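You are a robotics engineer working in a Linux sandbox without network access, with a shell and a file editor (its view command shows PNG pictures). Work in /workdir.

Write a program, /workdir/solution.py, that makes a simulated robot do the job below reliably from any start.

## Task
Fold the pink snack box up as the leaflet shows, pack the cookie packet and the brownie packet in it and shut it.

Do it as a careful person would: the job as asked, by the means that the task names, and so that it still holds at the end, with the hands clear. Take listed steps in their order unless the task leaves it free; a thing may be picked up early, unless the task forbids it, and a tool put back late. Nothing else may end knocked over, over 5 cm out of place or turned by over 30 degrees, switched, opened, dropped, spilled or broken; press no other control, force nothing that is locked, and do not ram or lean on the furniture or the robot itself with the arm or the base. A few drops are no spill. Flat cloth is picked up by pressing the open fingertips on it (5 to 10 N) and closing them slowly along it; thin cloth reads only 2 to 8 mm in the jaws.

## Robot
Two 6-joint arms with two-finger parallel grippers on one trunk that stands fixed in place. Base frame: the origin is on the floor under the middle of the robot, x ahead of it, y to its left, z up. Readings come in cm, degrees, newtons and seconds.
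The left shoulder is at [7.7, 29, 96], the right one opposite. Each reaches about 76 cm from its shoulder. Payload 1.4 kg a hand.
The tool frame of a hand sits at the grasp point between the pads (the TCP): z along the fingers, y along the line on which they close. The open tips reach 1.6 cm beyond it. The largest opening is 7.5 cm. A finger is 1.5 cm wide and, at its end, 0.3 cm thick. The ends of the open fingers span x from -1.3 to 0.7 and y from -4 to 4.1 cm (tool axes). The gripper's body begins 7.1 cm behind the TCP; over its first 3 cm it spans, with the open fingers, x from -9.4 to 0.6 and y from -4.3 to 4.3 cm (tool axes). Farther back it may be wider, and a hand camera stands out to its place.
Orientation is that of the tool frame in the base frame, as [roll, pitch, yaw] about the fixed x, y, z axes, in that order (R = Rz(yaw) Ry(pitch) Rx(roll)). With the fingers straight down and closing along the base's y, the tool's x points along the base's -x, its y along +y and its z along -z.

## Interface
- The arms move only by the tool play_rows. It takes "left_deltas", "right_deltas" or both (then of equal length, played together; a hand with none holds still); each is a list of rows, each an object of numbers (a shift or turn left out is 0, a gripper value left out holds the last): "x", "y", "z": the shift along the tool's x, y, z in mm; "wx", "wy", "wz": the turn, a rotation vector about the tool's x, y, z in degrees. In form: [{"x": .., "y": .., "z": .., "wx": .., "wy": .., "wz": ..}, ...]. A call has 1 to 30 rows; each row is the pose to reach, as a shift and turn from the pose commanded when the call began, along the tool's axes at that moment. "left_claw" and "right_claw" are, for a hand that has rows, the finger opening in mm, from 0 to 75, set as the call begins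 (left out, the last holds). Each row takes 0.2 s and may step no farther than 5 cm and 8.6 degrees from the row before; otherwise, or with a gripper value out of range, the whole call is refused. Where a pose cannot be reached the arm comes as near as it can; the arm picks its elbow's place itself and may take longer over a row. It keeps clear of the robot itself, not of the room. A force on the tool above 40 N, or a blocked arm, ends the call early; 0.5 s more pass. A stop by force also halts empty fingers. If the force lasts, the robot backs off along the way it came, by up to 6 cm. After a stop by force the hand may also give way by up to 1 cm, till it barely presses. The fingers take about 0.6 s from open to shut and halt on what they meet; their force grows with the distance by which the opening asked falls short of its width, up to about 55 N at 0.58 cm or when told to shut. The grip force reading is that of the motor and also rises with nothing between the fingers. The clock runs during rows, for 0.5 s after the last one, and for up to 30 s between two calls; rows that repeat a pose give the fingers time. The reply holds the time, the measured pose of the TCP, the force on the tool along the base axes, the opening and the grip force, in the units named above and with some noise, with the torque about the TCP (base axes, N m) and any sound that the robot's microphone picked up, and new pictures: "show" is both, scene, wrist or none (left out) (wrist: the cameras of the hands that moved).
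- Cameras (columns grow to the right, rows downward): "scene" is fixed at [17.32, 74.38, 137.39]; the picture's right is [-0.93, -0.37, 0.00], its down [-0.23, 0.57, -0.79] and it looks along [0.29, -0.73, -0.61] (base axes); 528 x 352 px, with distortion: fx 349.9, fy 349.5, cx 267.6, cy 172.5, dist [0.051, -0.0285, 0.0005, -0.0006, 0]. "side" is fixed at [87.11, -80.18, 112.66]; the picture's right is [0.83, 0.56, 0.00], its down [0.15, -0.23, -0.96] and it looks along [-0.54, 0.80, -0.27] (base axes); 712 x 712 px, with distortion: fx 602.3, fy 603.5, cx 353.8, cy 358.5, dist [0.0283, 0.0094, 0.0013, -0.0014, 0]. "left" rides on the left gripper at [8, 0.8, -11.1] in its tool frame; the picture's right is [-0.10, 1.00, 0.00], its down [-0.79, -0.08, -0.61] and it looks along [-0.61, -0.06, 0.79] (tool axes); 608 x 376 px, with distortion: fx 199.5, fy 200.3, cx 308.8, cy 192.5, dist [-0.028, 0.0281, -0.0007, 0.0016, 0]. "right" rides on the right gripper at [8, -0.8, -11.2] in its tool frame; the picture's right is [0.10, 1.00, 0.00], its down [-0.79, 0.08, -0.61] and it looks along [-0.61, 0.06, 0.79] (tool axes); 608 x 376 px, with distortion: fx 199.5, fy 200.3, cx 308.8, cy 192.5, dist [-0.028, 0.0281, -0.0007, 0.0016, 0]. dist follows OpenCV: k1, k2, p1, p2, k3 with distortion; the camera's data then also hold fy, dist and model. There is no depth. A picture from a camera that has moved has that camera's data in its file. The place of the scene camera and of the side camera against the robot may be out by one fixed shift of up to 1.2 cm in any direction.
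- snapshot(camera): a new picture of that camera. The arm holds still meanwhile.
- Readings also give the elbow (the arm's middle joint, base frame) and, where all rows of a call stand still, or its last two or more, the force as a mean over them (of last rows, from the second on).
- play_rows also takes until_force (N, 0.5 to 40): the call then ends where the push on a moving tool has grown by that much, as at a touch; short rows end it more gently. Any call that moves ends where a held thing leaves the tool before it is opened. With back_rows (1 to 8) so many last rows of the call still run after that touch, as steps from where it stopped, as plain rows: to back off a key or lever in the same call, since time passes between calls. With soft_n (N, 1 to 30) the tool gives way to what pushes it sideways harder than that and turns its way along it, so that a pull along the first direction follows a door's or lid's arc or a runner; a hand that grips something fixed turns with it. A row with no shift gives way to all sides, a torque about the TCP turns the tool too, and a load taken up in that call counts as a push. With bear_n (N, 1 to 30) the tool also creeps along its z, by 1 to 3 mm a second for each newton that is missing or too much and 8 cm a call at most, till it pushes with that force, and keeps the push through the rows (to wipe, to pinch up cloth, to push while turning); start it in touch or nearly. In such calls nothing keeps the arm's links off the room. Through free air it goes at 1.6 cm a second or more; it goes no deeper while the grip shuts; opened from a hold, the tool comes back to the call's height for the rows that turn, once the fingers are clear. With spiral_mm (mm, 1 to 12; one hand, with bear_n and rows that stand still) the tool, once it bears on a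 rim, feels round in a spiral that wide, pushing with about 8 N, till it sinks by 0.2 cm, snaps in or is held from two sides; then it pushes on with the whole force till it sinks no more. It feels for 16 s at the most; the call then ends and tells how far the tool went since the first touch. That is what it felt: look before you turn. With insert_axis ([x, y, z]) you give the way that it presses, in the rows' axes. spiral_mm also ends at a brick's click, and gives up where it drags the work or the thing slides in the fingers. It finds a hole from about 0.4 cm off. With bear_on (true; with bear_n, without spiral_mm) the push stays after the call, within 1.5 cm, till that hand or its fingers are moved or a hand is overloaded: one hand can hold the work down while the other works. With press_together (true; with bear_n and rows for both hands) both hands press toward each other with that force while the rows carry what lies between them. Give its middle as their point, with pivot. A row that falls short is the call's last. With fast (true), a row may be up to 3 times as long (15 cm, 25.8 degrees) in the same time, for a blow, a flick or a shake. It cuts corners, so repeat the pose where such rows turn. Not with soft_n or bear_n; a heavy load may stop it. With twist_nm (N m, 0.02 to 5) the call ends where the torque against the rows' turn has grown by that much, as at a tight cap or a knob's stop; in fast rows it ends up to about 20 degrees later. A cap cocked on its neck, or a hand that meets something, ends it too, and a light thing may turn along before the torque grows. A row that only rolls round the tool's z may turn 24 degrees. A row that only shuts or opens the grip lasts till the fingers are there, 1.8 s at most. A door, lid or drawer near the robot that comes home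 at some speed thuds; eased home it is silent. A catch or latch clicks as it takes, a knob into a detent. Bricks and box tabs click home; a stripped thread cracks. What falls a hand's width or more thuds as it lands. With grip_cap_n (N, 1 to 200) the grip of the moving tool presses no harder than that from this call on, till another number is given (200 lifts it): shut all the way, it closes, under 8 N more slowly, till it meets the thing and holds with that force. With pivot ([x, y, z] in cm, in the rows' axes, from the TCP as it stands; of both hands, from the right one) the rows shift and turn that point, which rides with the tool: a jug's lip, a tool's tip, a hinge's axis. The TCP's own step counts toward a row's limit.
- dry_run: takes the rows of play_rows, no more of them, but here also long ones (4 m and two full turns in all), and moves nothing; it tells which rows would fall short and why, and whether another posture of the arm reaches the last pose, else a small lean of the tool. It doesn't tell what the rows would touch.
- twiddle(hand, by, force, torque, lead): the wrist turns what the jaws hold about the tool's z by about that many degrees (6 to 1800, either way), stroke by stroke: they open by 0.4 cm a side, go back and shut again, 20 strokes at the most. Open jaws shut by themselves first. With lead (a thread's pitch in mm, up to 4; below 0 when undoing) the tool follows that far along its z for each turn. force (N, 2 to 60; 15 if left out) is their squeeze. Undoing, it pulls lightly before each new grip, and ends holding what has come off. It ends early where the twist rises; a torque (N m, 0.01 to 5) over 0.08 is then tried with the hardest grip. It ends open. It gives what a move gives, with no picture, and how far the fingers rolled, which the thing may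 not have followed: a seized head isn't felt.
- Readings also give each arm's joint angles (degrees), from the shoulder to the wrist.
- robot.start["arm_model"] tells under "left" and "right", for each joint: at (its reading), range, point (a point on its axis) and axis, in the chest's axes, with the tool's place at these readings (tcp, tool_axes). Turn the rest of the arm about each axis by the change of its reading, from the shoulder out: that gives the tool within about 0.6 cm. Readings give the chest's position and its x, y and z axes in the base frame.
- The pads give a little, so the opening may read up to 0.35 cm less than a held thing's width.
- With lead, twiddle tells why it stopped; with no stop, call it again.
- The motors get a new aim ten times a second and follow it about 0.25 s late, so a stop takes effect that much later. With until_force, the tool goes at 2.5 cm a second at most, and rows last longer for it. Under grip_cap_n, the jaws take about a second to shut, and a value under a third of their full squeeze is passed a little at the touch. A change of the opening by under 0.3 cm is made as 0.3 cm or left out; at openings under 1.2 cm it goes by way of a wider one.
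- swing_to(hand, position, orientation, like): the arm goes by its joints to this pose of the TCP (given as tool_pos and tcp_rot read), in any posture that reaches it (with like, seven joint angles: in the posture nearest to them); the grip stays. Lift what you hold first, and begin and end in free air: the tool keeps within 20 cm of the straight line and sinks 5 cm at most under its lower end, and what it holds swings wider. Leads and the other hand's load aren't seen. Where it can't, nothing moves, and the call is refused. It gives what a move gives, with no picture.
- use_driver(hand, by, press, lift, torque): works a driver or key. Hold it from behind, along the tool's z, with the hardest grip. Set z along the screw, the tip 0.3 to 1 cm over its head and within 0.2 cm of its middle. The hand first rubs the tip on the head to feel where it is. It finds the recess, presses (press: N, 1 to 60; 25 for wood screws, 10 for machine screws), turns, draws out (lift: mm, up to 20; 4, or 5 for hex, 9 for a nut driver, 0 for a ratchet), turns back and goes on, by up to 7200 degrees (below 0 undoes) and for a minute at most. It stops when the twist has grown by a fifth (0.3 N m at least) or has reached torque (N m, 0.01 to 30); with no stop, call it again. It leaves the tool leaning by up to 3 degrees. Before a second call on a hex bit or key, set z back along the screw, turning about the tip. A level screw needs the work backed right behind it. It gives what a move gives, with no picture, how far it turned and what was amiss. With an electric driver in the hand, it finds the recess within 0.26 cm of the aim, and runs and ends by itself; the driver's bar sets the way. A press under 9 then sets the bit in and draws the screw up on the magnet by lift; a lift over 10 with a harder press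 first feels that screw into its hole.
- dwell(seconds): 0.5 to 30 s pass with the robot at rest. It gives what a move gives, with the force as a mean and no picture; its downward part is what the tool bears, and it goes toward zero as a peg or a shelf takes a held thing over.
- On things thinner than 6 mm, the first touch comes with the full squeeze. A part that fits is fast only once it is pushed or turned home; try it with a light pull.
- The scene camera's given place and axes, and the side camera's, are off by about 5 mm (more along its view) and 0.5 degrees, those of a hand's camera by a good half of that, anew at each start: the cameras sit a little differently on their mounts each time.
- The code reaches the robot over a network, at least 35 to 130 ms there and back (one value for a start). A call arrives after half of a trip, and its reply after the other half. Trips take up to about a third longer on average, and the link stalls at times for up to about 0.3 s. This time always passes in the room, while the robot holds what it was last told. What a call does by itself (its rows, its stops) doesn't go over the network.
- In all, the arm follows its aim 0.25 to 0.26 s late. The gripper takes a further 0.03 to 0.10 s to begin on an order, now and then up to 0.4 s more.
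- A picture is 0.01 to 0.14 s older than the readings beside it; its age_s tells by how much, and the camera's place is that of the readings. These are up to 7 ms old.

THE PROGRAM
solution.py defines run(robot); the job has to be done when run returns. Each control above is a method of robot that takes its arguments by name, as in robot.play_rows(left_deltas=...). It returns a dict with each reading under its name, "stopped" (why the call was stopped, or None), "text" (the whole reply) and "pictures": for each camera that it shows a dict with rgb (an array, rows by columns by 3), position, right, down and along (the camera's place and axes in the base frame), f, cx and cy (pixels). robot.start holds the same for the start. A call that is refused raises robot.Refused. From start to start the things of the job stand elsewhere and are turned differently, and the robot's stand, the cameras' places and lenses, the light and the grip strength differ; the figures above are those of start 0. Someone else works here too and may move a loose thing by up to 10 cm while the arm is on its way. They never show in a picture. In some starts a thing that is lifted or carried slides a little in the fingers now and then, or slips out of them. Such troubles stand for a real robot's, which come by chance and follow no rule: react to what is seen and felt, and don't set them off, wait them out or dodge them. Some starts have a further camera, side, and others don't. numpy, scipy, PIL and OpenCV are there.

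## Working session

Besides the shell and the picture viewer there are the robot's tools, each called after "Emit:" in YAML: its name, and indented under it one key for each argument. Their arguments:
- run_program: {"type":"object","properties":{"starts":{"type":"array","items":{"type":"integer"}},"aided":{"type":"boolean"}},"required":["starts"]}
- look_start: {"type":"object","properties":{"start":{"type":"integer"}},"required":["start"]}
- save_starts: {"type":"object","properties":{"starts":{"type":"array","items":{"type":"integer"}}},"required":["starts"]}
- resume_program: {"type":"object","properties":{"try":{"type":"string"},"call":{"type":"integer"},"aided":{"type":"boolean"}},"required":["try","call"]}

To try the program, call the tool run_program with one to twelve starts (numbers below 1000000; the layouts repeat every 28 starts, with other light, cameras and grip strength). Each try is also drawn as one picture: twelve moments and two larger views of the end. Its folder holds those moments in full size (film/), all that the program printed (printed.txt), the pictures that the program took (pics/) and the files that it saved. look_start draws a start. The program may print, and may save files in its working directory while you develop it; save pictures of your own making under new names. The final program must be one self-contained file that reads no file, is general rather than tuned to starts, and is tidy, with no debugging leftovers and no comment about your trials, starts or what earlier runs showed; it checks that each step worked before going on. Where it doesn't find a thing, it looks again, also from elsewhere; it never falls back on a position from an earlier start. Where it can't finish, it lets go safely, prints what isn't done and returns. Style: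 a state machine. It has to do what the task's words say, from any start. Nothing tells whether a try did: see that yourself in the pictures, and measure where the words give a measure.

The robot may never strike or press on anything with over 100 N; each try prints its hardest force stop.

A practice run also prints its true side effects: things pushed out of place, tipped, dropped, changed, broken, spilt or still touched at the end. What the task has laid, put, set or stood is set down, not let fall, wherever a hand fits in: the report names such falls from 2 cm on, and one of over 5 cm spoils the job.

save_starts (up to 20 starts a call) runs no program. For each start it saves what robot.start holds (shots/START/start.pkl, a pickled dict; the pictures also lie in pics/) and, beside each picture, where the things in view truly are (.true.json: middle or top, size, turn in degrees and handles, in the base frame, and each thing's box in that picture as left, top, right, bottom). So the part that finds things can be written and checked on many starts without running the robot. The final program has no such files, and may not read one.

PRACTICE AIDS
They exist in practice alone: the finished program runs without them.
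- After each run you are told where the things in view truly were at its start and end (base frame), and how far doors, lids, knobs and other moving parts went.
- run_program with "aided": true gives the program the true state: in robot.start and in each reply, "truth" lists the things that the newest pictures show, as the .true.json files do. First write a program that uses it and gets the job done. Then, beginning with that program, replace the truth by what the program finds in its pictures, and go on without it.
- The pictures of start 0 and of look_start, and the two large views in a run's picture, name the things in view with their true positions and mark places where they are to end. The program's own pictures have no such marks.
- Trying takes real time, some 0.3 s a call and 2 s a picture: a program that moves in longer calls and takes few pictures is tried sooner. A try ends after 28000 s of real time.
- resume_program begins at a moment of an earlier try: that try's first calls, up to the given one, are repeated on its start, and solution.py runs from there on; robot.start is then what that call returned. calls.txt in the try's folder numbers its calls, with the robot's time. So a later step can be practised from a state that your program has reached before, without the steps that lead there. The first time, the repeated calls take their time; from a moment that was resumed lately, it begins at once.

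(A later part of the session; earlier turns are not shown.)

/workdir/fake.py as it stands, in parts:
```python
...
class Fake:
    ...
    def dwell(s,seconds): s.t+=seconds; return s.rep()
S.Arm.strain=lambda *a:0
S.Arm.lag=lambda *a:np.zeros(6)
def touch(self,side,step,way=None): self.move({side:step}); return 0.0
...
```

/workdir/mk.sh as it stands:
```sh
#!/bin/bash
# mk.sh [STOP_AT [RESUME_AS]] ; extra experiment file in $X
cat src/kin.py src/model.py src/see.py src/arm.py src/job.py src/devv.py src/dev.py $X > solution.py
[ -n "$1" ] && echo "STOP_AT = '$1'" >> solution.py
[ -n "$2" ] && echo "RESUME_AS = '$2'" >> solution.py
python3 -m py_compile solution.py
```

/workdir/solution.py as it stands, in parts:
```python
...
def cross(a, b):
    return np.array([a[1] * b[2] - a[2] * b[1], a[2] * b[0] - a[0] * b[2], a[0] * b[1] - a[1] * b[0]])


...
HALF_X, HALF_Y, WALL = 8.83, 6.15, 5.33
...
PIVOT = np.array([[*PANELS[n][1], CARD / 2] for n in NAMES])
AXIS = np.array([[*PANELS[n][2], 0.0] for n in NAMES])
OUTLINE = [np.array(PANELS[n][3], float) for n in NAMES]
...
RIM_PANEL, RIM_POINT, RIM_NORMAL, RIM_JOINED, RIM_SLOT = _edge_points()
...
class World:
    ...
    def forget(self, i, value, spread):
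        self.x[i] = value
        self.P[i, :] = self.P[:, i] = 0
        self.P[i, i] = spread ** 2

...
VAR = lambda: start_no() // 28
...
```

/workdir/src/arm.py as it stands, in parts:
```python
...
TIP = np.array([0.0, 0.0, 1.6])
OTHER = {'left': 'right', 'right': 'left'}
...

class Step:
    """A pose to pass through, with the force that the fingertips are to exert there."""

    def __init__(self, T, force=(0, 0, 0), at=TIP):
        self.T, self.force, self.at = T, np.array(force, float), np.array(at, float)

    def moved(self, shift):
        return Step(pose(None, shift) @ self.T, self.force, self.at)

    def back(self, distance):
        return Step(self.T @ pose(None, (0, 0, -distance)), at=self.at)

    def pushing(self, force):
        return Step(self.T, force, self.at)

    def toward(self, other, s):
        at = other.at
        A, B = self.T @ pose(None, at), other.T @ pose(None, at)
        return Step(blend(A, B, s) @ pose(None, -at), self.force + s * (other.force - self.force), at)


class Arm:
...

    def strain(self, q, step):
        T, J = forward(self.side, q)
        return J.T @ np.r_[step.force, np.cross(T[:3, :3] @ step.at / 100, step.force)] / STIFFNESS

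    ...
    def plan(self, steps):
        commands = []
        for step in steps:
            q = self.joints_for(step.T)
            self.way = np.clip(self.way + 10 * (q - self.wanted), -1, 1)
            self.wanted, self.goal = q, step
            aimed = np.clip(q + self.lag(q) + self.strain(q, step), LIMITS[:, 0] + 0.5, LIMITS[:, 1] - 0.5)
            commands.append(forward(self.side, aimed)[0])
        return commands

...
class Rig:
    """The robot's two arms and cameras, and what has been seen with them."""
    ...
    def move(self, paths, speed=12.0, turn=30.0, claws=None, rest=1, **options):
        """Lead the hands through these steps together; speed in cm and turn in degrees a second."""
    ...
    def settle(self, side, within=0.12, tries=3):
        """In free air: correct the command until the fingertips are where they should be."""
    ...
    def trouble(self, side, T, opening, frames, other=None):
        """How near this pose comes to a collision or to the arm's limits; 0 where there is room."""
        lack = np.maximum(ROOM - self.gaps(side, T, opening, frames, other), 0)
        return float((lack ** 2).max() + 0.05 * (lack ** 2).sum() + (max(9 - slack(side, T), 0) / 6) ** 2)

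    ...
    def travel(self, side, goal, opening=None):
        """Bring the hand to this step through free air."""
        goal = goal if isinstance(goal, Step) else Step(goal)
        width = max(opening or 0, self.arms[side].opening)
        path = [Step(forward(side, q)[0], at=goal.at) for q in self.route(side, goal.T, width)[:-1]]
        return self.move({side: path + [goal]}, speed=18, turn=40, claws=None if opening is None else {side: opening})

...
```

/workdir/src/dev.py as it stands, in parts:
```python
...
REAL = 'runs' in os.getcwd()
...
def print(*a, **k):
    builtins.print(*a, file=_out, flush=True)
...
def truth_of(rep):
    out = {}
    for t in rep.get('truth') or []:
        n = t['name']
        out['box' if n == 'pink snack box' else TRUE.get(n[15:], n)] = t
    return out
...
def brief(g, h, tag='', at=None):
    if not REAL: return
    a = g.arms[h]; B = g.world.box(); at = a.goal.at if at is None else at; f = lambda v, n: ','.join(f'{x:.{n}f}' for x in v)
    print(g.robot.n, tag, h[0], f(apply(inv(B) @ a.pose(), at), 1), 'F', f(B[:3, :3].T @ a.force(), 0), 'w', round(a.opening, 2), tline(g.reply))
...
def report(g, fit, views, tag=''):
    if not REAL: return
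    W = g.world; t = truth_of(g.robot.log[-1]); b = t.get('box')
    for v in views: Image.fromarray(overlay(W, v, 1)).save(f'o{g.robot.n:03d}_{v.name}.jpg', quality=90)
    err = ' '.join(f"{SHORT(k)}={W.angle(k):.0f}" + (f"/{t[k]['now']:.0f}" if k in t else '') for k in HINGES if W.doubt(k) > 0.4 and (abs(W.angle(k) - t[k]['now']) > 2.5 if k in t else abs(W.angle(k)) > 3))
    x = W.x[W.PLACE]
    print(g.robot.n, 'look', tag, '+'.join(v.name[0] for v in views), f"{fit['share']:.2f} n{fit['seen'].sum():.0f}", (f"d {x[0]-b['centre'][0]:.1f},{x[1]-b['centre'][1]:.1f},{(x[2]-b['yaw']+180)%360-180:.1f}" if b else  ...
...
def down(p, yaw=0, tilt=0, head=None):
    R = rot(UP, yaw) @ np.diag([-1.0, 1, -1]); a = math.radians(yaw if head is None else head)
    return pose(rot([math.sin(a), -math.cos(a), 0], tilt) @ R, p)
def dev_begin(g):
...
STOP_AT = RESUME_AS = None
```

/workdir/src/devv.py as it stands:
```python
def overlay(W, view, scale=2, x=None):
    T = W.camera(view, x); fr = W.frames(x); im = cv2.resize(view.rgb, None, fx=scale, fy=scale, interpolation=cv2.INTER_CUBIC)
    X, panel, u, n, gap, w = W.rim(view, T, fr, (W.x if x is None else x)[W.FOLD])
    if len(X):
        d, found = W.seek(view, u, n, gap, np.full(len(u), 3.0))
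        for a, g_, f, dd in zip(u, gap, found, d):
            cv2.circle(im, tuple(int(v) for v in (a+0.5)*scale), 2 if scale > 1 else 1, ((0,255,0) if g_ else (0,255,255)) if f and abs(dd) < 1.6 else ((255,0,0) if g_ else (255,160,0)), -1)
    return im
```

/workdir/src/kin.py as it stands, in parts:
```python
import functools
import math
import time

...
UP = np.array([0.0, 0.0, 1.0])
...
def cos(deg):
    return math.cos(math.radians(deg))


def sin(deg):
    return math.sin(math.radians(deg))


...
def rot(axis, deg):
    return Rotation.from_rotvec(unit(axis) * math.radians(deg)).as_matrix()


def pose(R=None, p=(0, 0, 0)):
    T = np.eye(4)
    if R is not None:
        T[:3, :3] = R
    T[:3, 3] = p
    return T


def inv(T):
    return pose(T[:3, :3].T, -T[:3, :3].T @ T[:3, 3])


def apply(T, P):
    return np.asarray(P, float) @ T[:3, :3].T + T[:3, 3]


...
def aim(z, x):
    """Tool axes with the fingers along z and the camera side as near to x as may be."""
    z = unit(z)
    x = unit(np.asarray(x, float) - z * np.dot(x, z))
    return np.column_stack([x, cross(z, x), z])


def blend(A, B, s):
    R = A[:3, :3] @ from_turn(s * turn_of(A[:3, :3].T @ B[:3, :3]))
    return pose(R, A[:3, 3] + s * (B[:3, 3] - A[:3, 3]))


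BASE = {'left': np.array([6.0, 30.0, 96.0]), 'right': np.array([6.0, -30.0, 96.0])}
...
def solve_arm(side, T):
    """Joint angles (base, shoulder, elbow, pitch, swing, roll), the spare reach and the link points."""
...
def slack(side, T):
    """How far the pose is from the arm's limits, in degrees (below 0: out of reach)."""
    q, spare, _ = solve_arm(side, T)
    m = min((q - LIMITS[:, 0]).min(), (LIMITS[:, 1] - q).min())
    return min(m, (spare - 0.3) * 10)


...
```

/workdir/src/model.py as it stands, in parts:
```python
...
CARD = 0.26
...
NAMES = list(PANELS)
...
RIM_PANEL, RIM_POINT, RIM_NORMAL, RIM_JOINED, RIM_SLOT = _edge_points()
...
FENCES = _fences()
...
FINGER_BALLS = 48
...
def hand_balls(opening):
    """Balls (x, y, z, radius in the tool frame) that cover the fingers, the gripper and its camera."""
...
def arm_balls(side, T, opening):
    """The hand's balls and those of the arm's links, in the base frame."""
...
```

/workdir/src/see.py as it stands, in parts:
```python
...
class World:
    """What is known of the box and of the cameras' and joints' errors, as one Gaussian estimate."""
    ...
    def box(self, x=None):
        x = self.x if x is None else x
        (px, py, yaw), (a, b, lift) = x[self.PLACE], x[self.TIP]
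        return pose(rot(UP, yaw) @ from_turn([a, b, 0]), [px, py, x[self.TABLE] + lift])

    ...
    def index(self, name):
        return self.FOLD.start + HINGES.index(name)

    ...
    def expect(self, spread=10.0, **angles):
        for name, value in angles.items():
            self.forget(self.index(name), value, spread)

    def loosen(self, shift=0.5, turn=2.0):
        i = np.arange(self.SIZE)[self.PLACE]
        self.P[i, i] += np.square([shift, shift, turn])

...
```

```bash
cd /workdir
cat > src/job.py <<'E'


# ---------------------------------------------------------------- choosing poses
ORIGIN = np.zeros(3)
OUTLINE_POINTS = RIM_POINT[(RIM_JOINED < 0) & ~RIM_SLOT][::3]
CREASE = 0.85    # N cm that a centimetre of crease resists with


def heading(azimuth, dip):
    return np.array([cos(dip) * cos(azimuth), cos(dip) * sin(azimuth), -sin(dip)])


def hands(azimuths, dips, roll=30):
    """Tool axes with the fingers pointing each of these ways, at every roll."""
    return [aim(heading(a, d), heading(a, d - 90)) @ rot(UP, r) for a in azimuths for d in dips for r in range(0, 360, roll)]


def placed(point, R, at=TIP, force=ORIGIN):
    """The step with these axes that has this point of the tool at that point."""
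    return Step(pose(R, point - R @ at), force, at)


def lowest(R):
    """The part of the shut fingertips that meets a level surface first."""
    x, y = np.clip(-R[2, :2] / 0.15, -1, 1)
    return np.array([0.75 * x - 0.05, 0.3 * y, 1.6])


def against(frames, names, point, R, force=0.0):
    """The step at which shut fingers, their tips behind this point of the blank, just touch these panels' outside."""
    ks = [NAMES.index(n) for n in names]
    F = frames[ks[0]]
    step = placed(apply(F, (*point, 0)), R, force=F[:3, 2] * force)
    balls = hand_balls(0.0)[:FINGER_BALLS]
    P = apply(inv(F) @ step.T, balls[:, :3])
    beside = np.maximum((P[:, :2] @ FENCES[ks, :, :2].transpose(0, 2, 1) + FENCES[ks, None, :, 2]).max(-1).min(0), 0)
    over = beside < balls[:, 3]
    return step.moved(-F[:3, 2] * (P[over, 2] + np.sqrt(balls[over, 3] ** 2 - beside[over] ** 2)).max())


def between(keys, values, at):
    """The tool axes at this place between the keys."""
    k = np.interp(at, keys, np.arange(len(keys)))
    i = min(int(k), len(keys) - 2)
    return blend(pose(values[i]), pose(values[i + 1]), k - i)[:3, :3]


def span(a, b, size):
    return np.linspace(a, b, max(2, math.ceil(abs(b - a) / size) + 1))


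# ---------------------------------------------------------------- the job
class Job:
    def __init__(self, robot):
        self.rig = Rig(robot)
        self.world = self.rig.world
        self.grips = {}

    def step(self, point, R, at=TIP, force=ORIGIN):
        """A step given in the box's frame."""
        B = self.world.box()
        return placed(apply(B, point), B[:3, :3] @ R, np.asarray(at, float), B[:3, :3] @ force)

    def imagine(self, place=None, tip=None, **angles):
        """The estimate as it would be with the box placed, tipped or folded otherwise."""
        x = self.world.x.copy()
        if place is not None:
            x[World.PLACE] = place
        if tip is not None:
            x[World.TIP] = tip
        for name, angle in angles.items():
            x[self.world.index(name)] = angle
        return x

    def frames(self, **changes):
        return self.world.frames(self.imagine(**changes))

    def choose(self, side, options, other=None):
        """Of options (cost, poses, result) the result with the least cost and trouble, and that sum."""
        other = self.rig.arms[OTHER[side]].balls() if other is None else other
        bounded = [(cost + max(strain(side, T) for T, _, _ in poses), cost, poses, result) for cost, poses, result in options]
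        best, least = None, np.inf
        for bound, cost, poses, result in sorted(bounded, key=lambda option: option[0]):
            if bound >= least:
                break
            worst = 0.0
            for T, opening, frames in poses:
                worst = max(worst, self.rig.trouble(side, T, opening, frames, other))
                if cost + worst >= least:
                    break
            else:
                best, least = result, cost + worst
        return best, least

    def smoothest(self, side, stages):
        """Of each stage's options (cost, pose, result) one, so that the arm has room and turns little between them."""
        other, total, chains, last = self.rig.arms[OTHER[side]].balls(), None, None, None
        for opening, frames, options in stages:
            options = sorted(options, key=lambda option: option[0] + strain(side, option[1]))[:220]
            costs = np.array([cost + self.rig.trouble(side, T, opening, frames, other) for cost, T, _ in options])
            q = np.array([solve_arm(side, T)[0] for _, T, _ in options]) * (1, 1, 1, 1, 1, 0.7)
            if last is None:
                total, chains = costs, [[result] for _, _, result in options]
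            else:
                ways = total[:, None] + (cdist(last, q) / 70) ** 2
                total, chains = costs + ways.min(0), [chains[i] + [o[2]] for i, o in zip(ways.argmin(0), options)]
            last = q
        print('smoothest', side, round(total.min(), 2), [tuple(np.round(np.r_[R[:, 2], R[:, 0]] * 10).astype(int).tolist()) for R in chains[total.argmin()]])  #D
        return chains[total.argmin()]

    def look(self, *cameras):
        fit, views = self.rig.look(*cameras)
        report(self.rig, fit, views)  #D
        return fit

    # ------------------------------------------------------------ holding
    def press(self, side, step, force):
        """Hold the card down with the shut fingertips."""
        self.rig.travel(side, step.moved(2.5 * UP), 0)
        self.rig.move({side: step.moved(0.8 * UP)}, speed=5)
        self.rig.settle(side, 0.25)
        self.rig.touch(side, step)
        self.rig.move({side: self.rig.arms[side].goal.pushing(-force * UP)})
        brief(self.rig, side, 'press')  #D

    def unpress(self, side):
        free = self.rig.arms[side].goal.pushing(ORIGIN)
        self.rig.move({side: [free, free.moved(2.5 * UP)]}, speed=6)

    def shut_on(self, side, name):
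        """Shut the fingers on this panel; tells whether they have it."""
        self.rig.move({}, claws={side: 0}, rest=2)
        brief(self.rig, side, 'shut')  #D
        if self.rig.arms[side].opening > 0.1:
            self.grips[side] = name
        return side in self.grips

    def grip_pose(self, side):
        return inv(self.world.frames()[NAMES.index(self.grips[side])]) @ self.rig.arms[side].pose()

    def carry(self, side, states, speed=5.0, turn=25.0):
        """Take the panel that this hand grips through these states of the box."""
        k, G = NAMES.index(self.grips[side]), self.grip_pose(side)
        self.rig.move({side: [Step(self.world.frames(x)[k] @ G, at=ORIGIN) for x in states]}, speed, turn)
        self.world.x[World.PLACE.start:] = states[-1][World.PLACE.start:]
        brief(self.rig, side, 'carried')  #D

    def let_go(self, side, opening=2.5):
        self.rig.move({}, claws={side: opening})
        self.rig.move({side: self.rig.arms[side].goal.back(5.5)}, speed=6)
        self.grips.pop(side, None)

    # ------------------------------------------------------------ the first grip
    def begin(self):
        dev_begin(self.rig)  #D
        t = truth_of(self.rig.robot.start) if not REAL else {k: v for e in self.rig.robot.log for k, v in truth_of(e).items()}  #D
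        self.snacks = [(np.array(t[n + ' packet']['centre'][:2]), t[n + ' packet']['yaw']) for n in ('cookie', 'brownie')]  #D
        self.rig.things = np.array([[*(c + d * np.array([-sin(a), cos(a)])), 76.3, 3.0] for c, a in self.snacks for d in (-3, 0, 3)])
        xs = apply(self.world.box(), OUTLINE_POINTS)[:, 0]
        self.depth = xs.min(), xs.max()
        return 'lift_ear'

    def ear_step(self, ear, axes, angle, inside=0.0, below=0.0, force=ORIGIN):
        """The step with the outer finger's face at the end of this ear; the force is along and across the ear."""
        s, y = (1 if ear[-1] == 'R' else -1), (8.3 if 'b' in ear else -8.3)
        along, across = np.array([s * cos(angle), 0, sin(angle)]), np.array([-s * sin(angle), 0, cos(angle)])
        point = (s * 8.5, y, 0) + 5.7 * along - (s * inside, 0, below)
        at = (lowest(axes)[0], np.sign(axes[0, 1] * s) * EAR_OPENING / 2, 1.6)
        return self.step(point, axes, at, -force[0] * along + force[1] * across)

    def plan_ear(self):
        """The ear, the hand and its axes, and the other hand's press, with which the first fold is easiest."""
        plans = []
        for ear, side in itertools.product(('ear_fL', 'ear_fR', 'ear_bL', 'ear_bR'), BASE):
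            s, y = (1 if ear[-1] == 'R' else -1), (8.3 if 'b' in ear else -8.3)
            options = []
            for tilt, camera in itertools.product((0, -10, 10, -20, 20, -30, 30), (-1, 1)):
                axes = rot((0, s, 0), 6) @ aim((0, sin(tilt), -cos(tilt)), (0, camera, 0))
                steps = [self.ear_step(ear, axes, a, below=b) for a, b in ((0, -0.2), (88, 2.5), (88, -2))]
                options.append(((tilt / 30) ** 2, [(p.T, EAR_OPENING, self.world.frames()) for p in steps], (axes, steps)))
            (axes, steps), cost = self.choose(side, options, FAR_AWAY)
            cost += 0.6 * (ear != 'ear_fL') + 0.6 * (side == 'right') + 1.5 * ('b' in ear)
            plans.append((cost, ear, side, axes, steps, s, y))
        best, least = None, np.inf
        for cost, ear, side, axes, steps, s, y in sorted(plans, key=lambda plan: plan[0]):
            if cost >= least:
                break
            holder, options = OTHER[side], []
            for u, v in itertools.product((-2, 2, 5.5), (1, 0.45)):
                point = apply(self.world.box(), (-s * u, v * y, CARD))
                way = math.degrees(math.atan2(*(point - BASE[holder])[1::-1]))
                for R in hands((way - 40, way, way + 40), (78, 68, 58, 48), 45):
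                    step = placed(point, R, lowest(R))
                    options.append((((1 + R[2, 2]) / 0.3) ** 2 + 0.3 * (1 - v) + 0.02 * u, [(step.T, 0, self.world.frames())], (step, v)))
            (step, v), more = self.choose(holder, options, np.vstack([arm_balls(side, p.T, EAR_OPENING) for p in steps]))
            if cost + more < least:
                best, least = (ear, side, axes, step, 10 + 6 * (1 - v)), cost + more
        print('plan_ear', best[:2], round(least, 2), best[2][:, 2], 'holder', apply(inv(self.world.box()) @ best[3].T, TIP), best[3].T[:3, 2])  #D
        return best

    def lift_ear(self):
        """One hand holds the blank down. The other lifts an ear by friction on its end, stands it up and grips it."""
        rig = self.rig
        ear, side, axes, hold, force = self.plan_ear()
        at = functools.partial(self.ear_step, ear, axes)
        rig.travel(side, at(0, -0.5, -7), EAR_OPENING)
        self.press(OTHER[side], hold, force)
        rig.move({side: at(0, -0.5, -2.5)}, speed=6)
        self.world.loosen(0.2, 0.7)
        self.look(side)
        rig.move({side: at(0, -0.5, -0.9)}, speed=3)
        rig.settle(side)
        low = rig.touch(side, at(0, -0.5))
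        brief(rig, side, f'touch {low:.2f}')  #D
        rig.move({side: [at(0, 0, low, (2.0, -1.5)), at(0, 0, low, (3.5, -0.5))]}, speed=2, rest=2)
        brief(rig, side, 'push')  #D
        rig.move({side: [at(a, 0, low, (3.5 - a / 40, min(0.9, a / 14))) for a in range(3, 52, 4)]}, speed=2, rest=0)
        brief(rig, side, 'lift')  #D
        rig.move({side: [at(a, 0, low + (a - 51) / 15, (0, 0.7)) for a in range(56, 87, 5)]}, speed=3)
        brief(rig, side, 'stand')  #D
        self.world.expect(4.0, **{ear: 90})
        s, y = (1 if ear[-1] == 'R' else -1), (8.6 if 'b' in ear else -8.6)
        rig.move({side: self.step((s * 8.5, y, 3.8), rot((0, s, 0), -6) @ axes, ORIGIN)}, speed=3, claws={side: 1.5})
        self.shut_on(side, ear)
        self.unpress(OTHER[side])
        self.world.loosen(0.3, 1.5)
        self.look(side)
        return None


EAR_OPENING = 4.0
FAR_AWAY = np.array([[0.0, 0.0, 0.0, 1.0]])
E
python3 - <<'E'
s=open('/workdir/src/arm.py').read()
s=s.replace(" + (max(9 - slack(side, T), 0) / 6) ** 2)",") + strain(side, T)")
s=s.replace('''class Step:''','''def strain(side, T):
    """0 for a pose well within the arm's limits, over 2 for one beyond them."""
    return (max(9 - slack(side, T), 0) / 6) ** 2


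class Step:''')
s=s.replace("def strain(self, q, step):","def give(self, q, step):").replace("self.strain(q, step)","self.give(q, step)")
open('/workdir/src/arm.py','w').write(s)
s=open('/workdir/src/kin.py').read()
s=s.replace("import math\n","import itertools\nimport math\n")
open('/workdir/src/kin.py','w').write(s)
E
sed -i 's/S.Arm.strain/S.Arm.give/' fake.py; ./mk.sh; time (for s in $(seq 0 27); do echo -n "$s "; python3 fake.py $s | grep -v "^==\|^time" | cut -c1-150; done)
```

```text
0 plan_ear ('ear_fL', 'left') 0.05 [ 0.1   0.   -0.99] holder [ 1.23 -8.6   0.42] [-0.04  0.2  -0.98]
1 call 8 right slack 1.8 [46. 72. 29. 34. 90.  0.]
plan_ear ('ear_fL', 'right') 1.81 [ 0.09  0.5  -0.86] holder [ 2.54 -4.22  0.4 ] [ 0.11 -0.17 -0.98]
2 plan_ear ('ear_fL', 'left') 0.05 [ 0.1   0.   -0.99] holder [ 1.33 -8.78  0.42] [-0.01  0.21 -0.98]
3 plan_ear ('ear_fL', 'left') 0.05 [ 0.1   0.   -0.99] holder [ 1.22 -8.55  0.42] [-0.02  0.21 -0.98]
4 plan_ear ('ear_fL', 'left') 0.1 [ 0.1   0.   -0.99] holder [ 1.78 -8.12  0.37] [ 0.19  0.32 -0.93]
5 call 8 right slack -3.0 [51. 80. 14. 41. 90.  0.]
plan_ear ('ear_bR', 'left') 2.96 [-0.1   0.   -0.99] holder [-2.03  8.07  0.46] [ 0.45  0.49 -0.74]
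call 32 arms gap 0.2 table 3.7 shelf 16.3
6 call 8 right slack -1.3 [60. 75. 23. 37. 90. -0.]
plan_ear ('ear_fL', 'left') 0.17 [ 0.1   0.   -0.99] holder [ 5.27 -8.14  0.37] [ 0.16  0.34 -0.93]
7 plan_ear ('ear_fL', 'left') 0.05 [ 0.1   0.   -0.99] holder [ 1.23 -8.59  0.42] [-0.03  0.21 -0.98]
8 plan_ear ('ear_fL', 'left') 0.05 [ 0.1   0.   -0.99] holder [ 1.74 -8.15  0.32] [ 0.13  0.16 -0.98]
9 plan_ear ('ear_fL', 'right') 0.7 [ 0.1   0.   -0.99] holder [ 2.   -9.01  0.52] [ 0.17 -0.33 -0.93]
route right lack 0.27
call 18 arms gap -2.7 table 14.7 shelf 16.9
call 19 arms gap -0.6 table 9.5 shelf 20.0
10 plan_ear ('ear_fL', 'left') 0.3 [ 0.1   0.   -0.99] holder [ 2.15 -7.65  0.63] [ 0.01  0.53 -0.85]
11 plan_ear ('ear_fL', 'left') 0.21 [ 0.1  -0.17 -0.98] holder [ 1.3  -8.7   0.55] [-0.11  0.36 -0.93]
12 call 8 right slack -3.0 [61. 80. 14. 41. 89. -7.]
plan_ear ('ear_fL', 'left') 0.17 [ 0.1   0.   -0.99] holder [ 5.22 -8.25  0.37] [ 0.14  0.35 -0.93]
13 call 8 right slack 0.1 [51. 74. 26. 35. 90.  0.]
plan_ear ('ear_fL', 'left') 0.17 [ 0.1   0.   -0.99] holder [ 5.6  -7.59  0.52] [ 0.36  0.09 -0.93]
14 plan_ear ('ear_fL', 'left') 0.1 [ 0.1   0.   -0.99] holder [ 1.76 -8.16  0.37] [ 0.19  0.32 -0.93]
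15 plan_ear ('ear_fL', 'left') 0.05 [ 0.1   0.   -0.99] holder [ 1.7  -8.33  0.32] [ 0.11  0.18 -0.98]
16 call 8 right slack -1.7 [60. 76. 22. 37. 90.  0.]
plan_ear ('ear_fL', 'left') 0.37 [ 0.1   0.   -0.99] holder [ 5.24 -8.29  0.42] [ 0.21  0.49 -0.85]
17 plan_ear ('ear_fL', 'left') 0.05 [ 0.1   0.   -0.99] holder [ 1.4  -8.87  0.42] [-0.04  0.2  -0.98]
18 plan_ear ('ear_fL', 'left') 0.17 [ 0.1   0.   -0.99] holder [ 5.34 -8.07  0.37] [ 0.18  0.33 -0.93]
19 plan_ear ('ear_fL', 'left') 0.05 [ 0.1   0.   -0.99] holder [ 2.41 -7.69  0.4 ] [ 0.2   0.05 -0.98]
call 32 arms gap 0.8 table 7.7 shelf 10.5
20 plan_ear ('ear_fL', 'left') 0.1 [ 0.1   0.   -0.99] holder [ 2.06 -7.59  0.52] [ 0.35  0.14 -0.93]
21 plan_ear ('ear_fL', 'left') 0.05 [ 0.1   0.   -0.99] holder [ 1.37 -8.83  0.42] [-0.03  0.21 -0.98]
22 plan_ear ('ear_fL', 'left') 0.32 [ 0.1  -0.17 -0.98] holder [ 4.91 -8.84  0.55] [-0.13  0.35 -0.93]
call 26 arms gap 9.0 table 4.7 shelf 1.5
23 plan_ear ('ear_fL', 'left') 0.05 [ 0.1   0.   -0.99] holder [ 1.71 -8.34  0.32] [ 0.11  0.17 -0.98]
24 plan_ear ('ear_fL', 'left') 0.05 [ 0.1   0.   -0.99] holder [ 1.71 -8.25  0.32] [ 0.1   0.18 -0.98]
25 plan_ear ('ear_fL', 'left') 0.05 [ 0.1   0.   -0.99] holder [ 1.38 -8.85  0.42] [-0.    0.21 -0.98]
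26 call 8 right slack -3.0 [55. 80. 14. 41. 90.  0.]
plan_ear ('ear_fL', 'left') 0.37 [ 0.1   0.   -0.99] holder [ 5.27 -8.18  0.42] [ 0.26  0.46 -0.85]
27 plan_ear ('ear_fL', 'right') 1.22 [ 0.1   0.   -0.99] holder [ 5.82 -4.24  0.63] [ 0.47 -0.25 -0.85]
call 18 arms gap -2.5 table 13.1 shelf 16.8
call 19 arms gap -1.3 table 8.1 shelf 21.4
real	2m0.995s
user	1m59.977s
sys	0m5.209s
```

```bash
cd /workdir && python3 - <<'E'
s=open('src/job.py').read()
a=s.index("    def ear_step(")
s=s[:a]+'''    def park(self, *sides):
        for side in sides:
            if np.linalg.norm(self.rig.arms[side].goal.T[:3, 3] - PARK[side][:3, 3]) > 1:
                self.rig.travel(side, PARK[side])

    def ear_step(self, ear, axes, angle, inside=0.0, below=0.0, force=ORIGIN):
        """The step with the outer finger's face at the end of this ear; the force is along and across the ear."""
        s = SIGN[ear[-1]]
        along, across = np.array([s * cos(angle), 0, sin(angle)]), np.array([-s * sin(angle), 0, cos(angle)])
        point = (s * 8.5, -8.3, 0) + 5.7 * along - (s * inside, 0, below)
        at = (lowest(axes)[0], np.sign(axes[0, 1] * s) * EAR_OPENING / 2, 1.6)
        return self.step(point, axes, at, -force[0] * along + force[1] * across)

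    def plan_ear(self):
        """The ear, the hand and its axes, and the other hand's press, with which the first fold is easiest."""
        plans, flat = [], self.world.frames()
        for ear, side in itertools.product(('ear_fL', 'ear_fR'), BASE):
            s, options = SIGN[ear[-1]], []
            for tilt, camera in itertools.product((0, -10, 10, -20, 20, -30, 30), (-1, 1)):
                axes = rot((0, s, 0), 7) @ aim((0, sin(tilt), -cos(tilt)), (0, camera, 0))
                steps = [self.ear_step(ear, axes, a, below=b) for a, b in ((0, -0.2), (100, 1.5), (100, -2))]
                options.append(((tilt / 30) ** 2, [(p.T, EAR_OPENING, flat) for p in steps], (axes, steps)))
            (axes, steps), cost = self.choose(side, options, FAR_AWAY)
            plans.append((cost + 0.6 * (ear != 'ear_fL') + 0.3 * (side == 'right'), ear, side, axes, steps))
        best, least = None, np.inf
        for cost, ear, side, axes, steps in sorted(plans, key=lambda plan: plan[0]):
            if cost >= least:
                break
            holder, options = OTHER[side], []
            for u, v in itertools.product((2, 5.5), (0, 4.5)):
                point = apply(self.world.box(), (-SIGN[ear[-1]] * u, v - 8.3, CARD))
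                way = math.degrees(math.atan2(*(point - BASE[holder])[1::-1]))
                for R in hands((way - 40, way, way + 40), (78, 68, 58, 48), 45):
                    step = placed(point, R, lowest(R))
                    options.append((((1 + R[2, 2]) / 0.3) ** 2 + 0.04 * v + 0.02 * u, [(step.T, 0, flat)], (step, v)))
            (step, v), more = self.choose(holder, options, np.vstack([arm_balls(side, p.T, EAR_OPENING) for p in steps]))
            if cost + more < least:
                best, least = (ear, side, axes, step, 10 + 0.8 * v), cost + more
        print('plan_ear', best[:2], round(least, 2), best[2][:, 2], 'holder', apply(inv(self.world.box()) @ best[3].T, TIP), best[3].T[:3, 2])  #D
        return best

    def lift_ear(self):
        """One hand holds the blank down. The other lifts an ear by friction on its end and bends it up as a handle."""
        rig = self.rig
        ear, side, axes, hold, force = self.plan_ear()
        at = functools.partial(self.ear_step, ear, axes)
        self.park(OTHER[side])
        rig.travel(side, at(0, -0.5, -7), EAR_OPENING)
        self.press(OTHER[side], hold, force)
        rig.move({side: at(0, -0.5, -2.5)}, speed=6)
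        self.world.loosen(0.2, 0.7)
        self.look(side)
        rig.move({side: at(0, -0.5, -0.9)}, speed=3)
        rig.settle(side)
        low = rig.touch(side, at(0, -0.5))
        brief(rig, side, f'touch {low:.2f}')  #D
        rig.move({side: [at(0, 0, low, (2.0, -1.5)), at(0, 0, low, (3.5, -0.5))]}, speed=2, rest=2)
        brief(rig, side, 'push')  #D
        rig.move({side: [at(a, 0, low, (3.5 - a / 40, min(0.9, a / 14))) for a in range(3, 52, 4)]}, speed=2, rest=0)
        brief(rig, side, 'lift')  #D
        rig.move({side: [at(a, 0, low + min(a - 51, 30) / 18, (0, 0.7)) for a in range(56, 107, 5)]}, speed=3, rest=10)
        brief(rig, side, 'stand')  #D
        rig.move({side: [at(a, 0, 1.5) for a in (85, 70, 55)] + [at(50, -0.8, 0), at(50, -0.8, -5)]}, speed=7)
        self.unpress(OTHER[side])
        self.world.expect(8.0, **{ear: 55})
        self.world.loosen(0.3, 1.5)
        self.look(side)
        self.park(OTHER[side])
        return 'place_blank'

    # ------------------------------------------------------------ moving the blank
    def crowding(self, places):
        """For each of these places, how far the card would reach into the snack board or out of the room it came in."""
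        F = (inv(self.world.box()) @ self.world.frames())[RIM_PANEL[::4]]
        P = np.einsum('nij,nj->ni', F[:, :3, :3], RIM_POINT[::4]) + F[:, :3, 3]
        P = P[P[:, 2] < 3.5] @ (1, 1j, 0)
        turn, middle = np.exp(1j * np.radians(places[:, 2:])), places[:, :2] @ (1, 1j)
        P = P * turn + middle[:, None]
        Q = (P - self.board[0]) / self.board[1]
        board = np.maximum(np.abs(Q.real) - 8.5, np.abs(Q.imag) - 7).min(1)
        base = (OUTLINE[0] @ (1, 1j) * turn).real.min(1) + middle.real
        return np.maximum.reduce([1.2 - board, P.real.max(1) - self.depth[1] - 0.5, self.depth[0] - base, 0 * base])

    def way_to_work(self):
        """Places that lead from where the box lies to where both hands reach it best."""
        grid = lambda *axes: np.stack(np.meshgrid(*axes), -1).reshape(-1, 3).astype(float)
        now = self.world.x[World.PLACE]
        goals = grid(np.arange(30, 50), np.arange(6, 34), np.arange(-110, -79, 5))
        goals[:, 2] += 360 * np.round((now[2] - goals[:, 2]) / 360)
        wish = (((goals - (42, 6, 0)) / (4, 10, np.inf)) ** 2).sum(1) + (((goals[:, 2] + 95 + 180) % 360 - 180) / 12) ** 2
        goal = goals[(wish + 5 * self.crowding(goals)).argmin()]
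        shifts, way = grid(np.arange(-12, 13), np.arange(-12, 13), [0]), []
        for s in span(0, 1, 1 / max(np.abs((goal - now) / (3, 3, 8)).max(), 1))[1:]:
            places = now + s * (goal - now) + shifts
            way.append(places[(np.linalg.norm(shifts, axis=1) + 4 * self.crowding(places)).argmin()])
        return way

    def pinches(self, name, depths, places, leans):
        """Ways to take a panel by its faces, as tool poses in the panel's frame."""
        k = NAMES.index(name)
        out = cross(AXIS[k], UP) * -1
        for r, v, lean, camera in itertools.product(depths, places, leans, (-1, 1)):
            z = -cos(lean) * out - sin(lean) * np.abs(AXIS[k])
            yield pose(aim(z, camera * cross(UP, z)), PIVOT[k] + r * out + v * np.abs(AXIS[k])), r, v, lean

    def take(self, side, name, G):
        """Bring the open fingers round this panel and shut them."""
        rig = self.rig
        step = lambda: Step(self.world.frames()[NAMES.index(name)] @ G, at=ORIGIN)
        rig.travel(side, step().back(6), PINCH_OPENING)
        self.look(side)
        rig.move({side: step().back(3.5)}, speed=5)
        rig.settle(side, 0.2)
        rig.move({side: step()}, speed=4)
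        brief(rig, side, 'round')  #D
        held = self.shut_on(side, name)
        self.world.loosen(0.4, 2)
        self.world.expect(5.0, **{name: self.world.angle(name)})
        self.look(side)
        return held

    def tipped(self, place, angle):
        """The blank tipped up about the front wall's free edge."""
        rise = HALF_Y * sin(angle) + WALL * sin(angle + SAG)
        return self.imagine(place, (angle, 0, rise), front=-SAG, back=-1)

    def place_blank(self):
        """Drag the blank by its ear to the working place; take the ear so that it can also raise the front wall."""
        way = self.way_to_work()
        drag = [self.imagine(place) for place in way]
        ends = [(drag[:n], 4 + 6 * (1 - n / len(drag))) for n in sorted({math.ceil(len(drag) * s / 6) for s in range(1, 7)})]
        plans = []
        for ear, side in itertools.product(('ear_fL', 'ear_fR'), BASE):
            if self.world.angle(ear) < 35:
                continue
            k, options, now = NAMES.index(ear), [], self.world.frames()
            tasks = [(states, cost, 0) for states, cost in ends]
            if (ear, side) == ('ear_fL', 'left'):
                tasks += [(drag + [self.tipped(way[-1], 11), self.imagine(way[-1], front=a)], (80 - a) / 20, a) for a in (80, 70, 60, 50)]
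            for (states, cost, wall), upright in itertools.product(tasks, (90, 70)):
                for x in states:
                    x[self.world.index(ear)] = upright
                frames = [self.world.frames(x) for x in states[::-1][:3] + states[:-3:2]]
                for G, r, _, _ in self.pinches(ear, (3.6, 4.3), (-8.9,), range(-50, 31, 10)):
                    poses = [(F[k] @ G, 0.3, F) for F in frames] + [(now[k] @ G, PINCH_OPENING, now), (now[k] @ G @ pose(None, (0, 0, -6)), 0, now)]
                    options.append((cost + 0.2 * (r - 3.6) + (90 - upright) / 200, poses, (ear, side, G, upright, wall, min(len(states), len(way)))))
            plans.append(self.choose(side, options, FAR_AWAY))
        (ear, side, G, upright, self.wall, count), cost = min(plans, key=lambda plan: plan[1])
        print('place', ear, side, G[:3, 2], upright, self.wall, count, len(way), round(cost, 2), way[-1], self.crowding(np.array(way)).max().round(1))  #D
        self.park(OTHER[side])
        self.take(side, ear, G)
        self.carry(side, [self.imagine(**{ear: a}) for a in span(self.world.angle(ear), upright, 10)])
        self.carry(side, [self.imagine(place) for place in way[:count]], speed=7)
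        self.world.loosen(0.5, 2)
        self.look(side)
        if self.wall:
            return 'raise_front'
        self.carry(side, [self.imagine(**{ear: a}) for a in span(upright, 62, 10)])
        self.let_go(side)
        self.world.expect(6.0, **{ear: 60})
        self.world.loosen(0.5, 2)
        self.look(side)
        return 'lift_ear' if count == len(way) and self.world.angle('ear_fL') < 35 else 'place_blank'

    # ------------------------------------------------------------ front and back wall
    def rod(self, angle, axes, force=0.0):
        """The step at which the right hand's shut fingers bear the lid, under its wing, at this angle of the back wall."""
        frames = self.frames(tip=ORIGIN, back=angle)
        return against(frames, ('wingR', 'lid'), (9.2, 19.5), self.world.box()[:3, :3] @ axes, force), frames

    def rod_stage(self, angle, axes):
        steps = [(R, *self.rod(angle, R)) for R in axes]
        normal = np.array([0, -sin(angle), cos(angle)])
        return 0, steps[0][2], [((max(abs(R[:, 2] @ normal) - 0.35, 0) / 0.3) ** 2, step.T, R) for R, step, _ in steps]

    def raise_front(self):
        """Tip the blank so that the other hand can get under the lid, then turn the ear to raise the front wall."""
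        rig, place = self.rig, self.world.x[World.PLACE].copy()
        self.rod_axes = self.smoothest('right', [self.rod_stage(a, ROD_AXES) for a in (PROP, 50)])[0]
        under = self.rod(PROP, self.rod_axes)[0]
        aside = under.moved(self.world.box()[:3, :3] @ (5.5, 0, 0.5))
        rig.travel('right', aside.moved(3 * UP), 0)
        self.carry('left', [self.tipped(place, a) for a in (0, 7, 14)])
        self.world.expect(2.0, front=-SAG, back=-1)
        self.world.forget(World.TIP.start, 14, 2.0)
        self.world.forget(World.TIP.start + 2, self.world.x[World.TIP][2], 0.3)
        self.look('right')
        rig.move({'right': [aside, under]}, speed=5)
        brief(rig, 'right', 'under')  #D
        states = [self.tipped(place, 7)] + [self.imagine(place, ORIGIN, front=a, back=PROP) for a in span(0, self.wall, 8)]
        self.carry('left', states, turn=20)
        rig.take(rig.robot.dwell(seconds=10))
        rest = 0.55 * self.wall + 4
        self.carry('left', [self.imagine(front=a) for a in span(self.wall, rest, 8)])
        self.carry('left', [self.imagine(ear_fL=a) for a in span(self.world.angle('ear_fL'), 70, 8)])
        self.let_go('left')
        self.world.expect(6.0, front=rest, ear_fL=62, back=8)
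        self.world.forget(World.TIP.start, 3, 3.0)
        self.world.forget(World.TIP.start + 2, 0.3, 0.3)
        self.world.loosen(0.7, 2.5)
        self.look('left')
        return 'raise_back'

    def raise_back(self):
        """With the base held down, swing the lid well over the top so that the back wall stays up."""
        rig, options = self.rig, []
        for (u, v), top in itertools.product(((-3, 0), (-5, 1), (-3, -2)), (145, 135, 125)):
            frames = self.frames(tip=ORIGIN, back=top), self.frames(tip=ORIGIN, back=top - 15)
            for R in hands((20, 45, 70, 90), (60, 50, 40), 45):
                step = self.step((u, v, CARD), R, lowest(R))
                step = step.moved(-UP * (apply(step.T, step.at)[2] - self.world.x[World.TABLE] - CARD))
                options.append(((145 - top) / 20 + 0.15 * (R[2, 2] + 0.9) / 0.2 - 0.1 * v, [(step.T, 0, F) for F in frames], (step, top)))
        (step, top), cost = self.choose('left', options)
        print('back holder', top, round(cost, 2), apply(inv(self.world.box()) @ step.T, TIP), self.world.box()[:3, :3].T @ step.T[:3, 2])  #D
        self.press('left', step, 10)
        for i in range(World.TIP.start, World.TIP.stop):
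            self.world.forget(i, 0, 0.01)
        self.world.expect(4.0, back=PROP)
        self.world.loosen(0.5, 2)
        self.look('left', 'right')
        keys = (PROP, 50, 90, top)
        axes = self.smoothest('right', [self.rod_stage(a, ROD_AXES if a > PROP else [self.rod_axes]) for a in keys])
        at = lambda a, force=0.0: self.rod(a, between(keys, axes, a), force)[0]
        for a, b in ((PROP, 50), (50, 90), (90, top)):
            rig.move({'right': [at(c, 1.1) for c in span(a, b, 6)]}, speed=7, rest=1)
            brief(rig, 'right', f'rod {b}')  #D
        for hold in ((5, 10, 15, 30, 30) if VAR() % 2 else (30,)):
            rig.take(rig.robot.dwell(seconds=hold))
            brief(rig, 'right', f'held {hold}')  #D
            rig.move({'right': [at(c) for c in span(top, 60, 6)]}, speed=8)
            brief(rig, 'right', 'back')  #D
            if VAR() % 2:
                rig.move({'right': [at(c, 1.1) for c in span(60, top, 6)]}, speed=8)
        if VAR() % 2:
            rig.move({'right': [at(c) for c in span(top, 60, 6)]}, speed=8)
        rig.move({'right': at(60).moved(self.world.box()[:3, :3] @ (7, 0, 2))}, speed=8)
        self.unpress('left')
        self.world.expect(8.0, back=82)
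        self.world.expect(2.0, lid=0)
        self.world.loosen(0.5, 2)
        self.look('left', 'right')
        return None


EAR_OPENING = 5.0
PINCH_OPENING = 2.6
SAG = 4.0
PROP = 16.0
SIGN = {'R': 1, 'L': -1}
FAR_AWAY = np.array([[0.0, 0.0, 0.0, 1.0]])
PARK = {'left': pose(aim(heading(0, 80), heading(0, 170)), (29, 42, 97)),
        'right': pose(aim(heading(15, 80), heading(15, 170)), (29, -26, 97))}
ROD_AXES = hands((110, 130, 150, 170), (10, 25, 40, 55), 30)
'''
s=s.replace("        xs = apply(self.world.box(), OUTLINE_POINTS)[:, 0]\n","        a, b = (complex(*c) for c, _ in self.snacks)\n        self.board = (a + b) / 2, (a - b) / abs(a - b)\n        xs = apply(self.world.box(), OUTLINE_POINTS)[:, 0]\n")
open('src/job.py','w').write(s)
E
./mk.sh; python3 -c "
import solution as S, numpy as np
for n in ('front','ear_fL','ear_fR','tuck'):
    k=S.NAMES.index(n); print(n, -S.cross(S.AXIS[k],S.UP))"; time python3 fake.py 25
```

```text
front [-0. -1.  0.]
ear_fL [-1. -0. -0.]
ear_fR [ 1. -0. -0.]
tuck [-0.  1. -0.]
== 17 t26 -> lift_ear 
plan_ear ('ear_fL', 'left') 0.11 [ 0.12  0.   -0.99] holder [ 1.41 -8.85  0.55] [-0.    0.37 -0.93]
== 34 t58 -> place_blank 
place ear_fL left [0.77 0.64 0.  ] 90 60 2 2 1.3 [ 42.   6. -95.] 0.0
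== 44 t70 -> raise_front 
smoothest right 4.39 [(-9, 2, -4, 1, -9, -5), (-9, 2, -4, 1, -9, -5)]
call 48 arms gap 32.9 table 0.1 shelf 3.2
call 49 arms gap 19.6 table 0.1 shelf 3.3
call 51 arms gap 20.5 table 0.1 shelf 12.8
call 52 arms gap 25.0 table 0.1 shelf 12.7
call 53 arms gap 27.9 table 0.1 shelf 12.7
call 54 arms gap 28.6 table 0.1 shelf 12.8
== 56 t99 -> raise_back 
back holder 125 1.42 [-2.96 -1.75  0.22] [ 0.17  0.47 -0.87]
call 57 arms gap 23.4 table 0.1 shelf 12.3
call 58 arms gap 22.9 table 0.1 shelf 11.6
call 59 arms gap 22.6 table 0.1 shelf 11.3
call 60 arms gap 22.6 table 0.1 shelf 11.3
smoothest right 5.07 [(-9, 2, -4, 1, -9, -5), (-9, 2, -4, 1, -9, -5), (-8, 1, -6, 2, -9, -4), (-6, 1, -8, 3, -9, -3)]
== 72 t152 -> None 
time 152 calls 72
real	0m7.218s
user	0m7.326s
sys	0m0.198s
```

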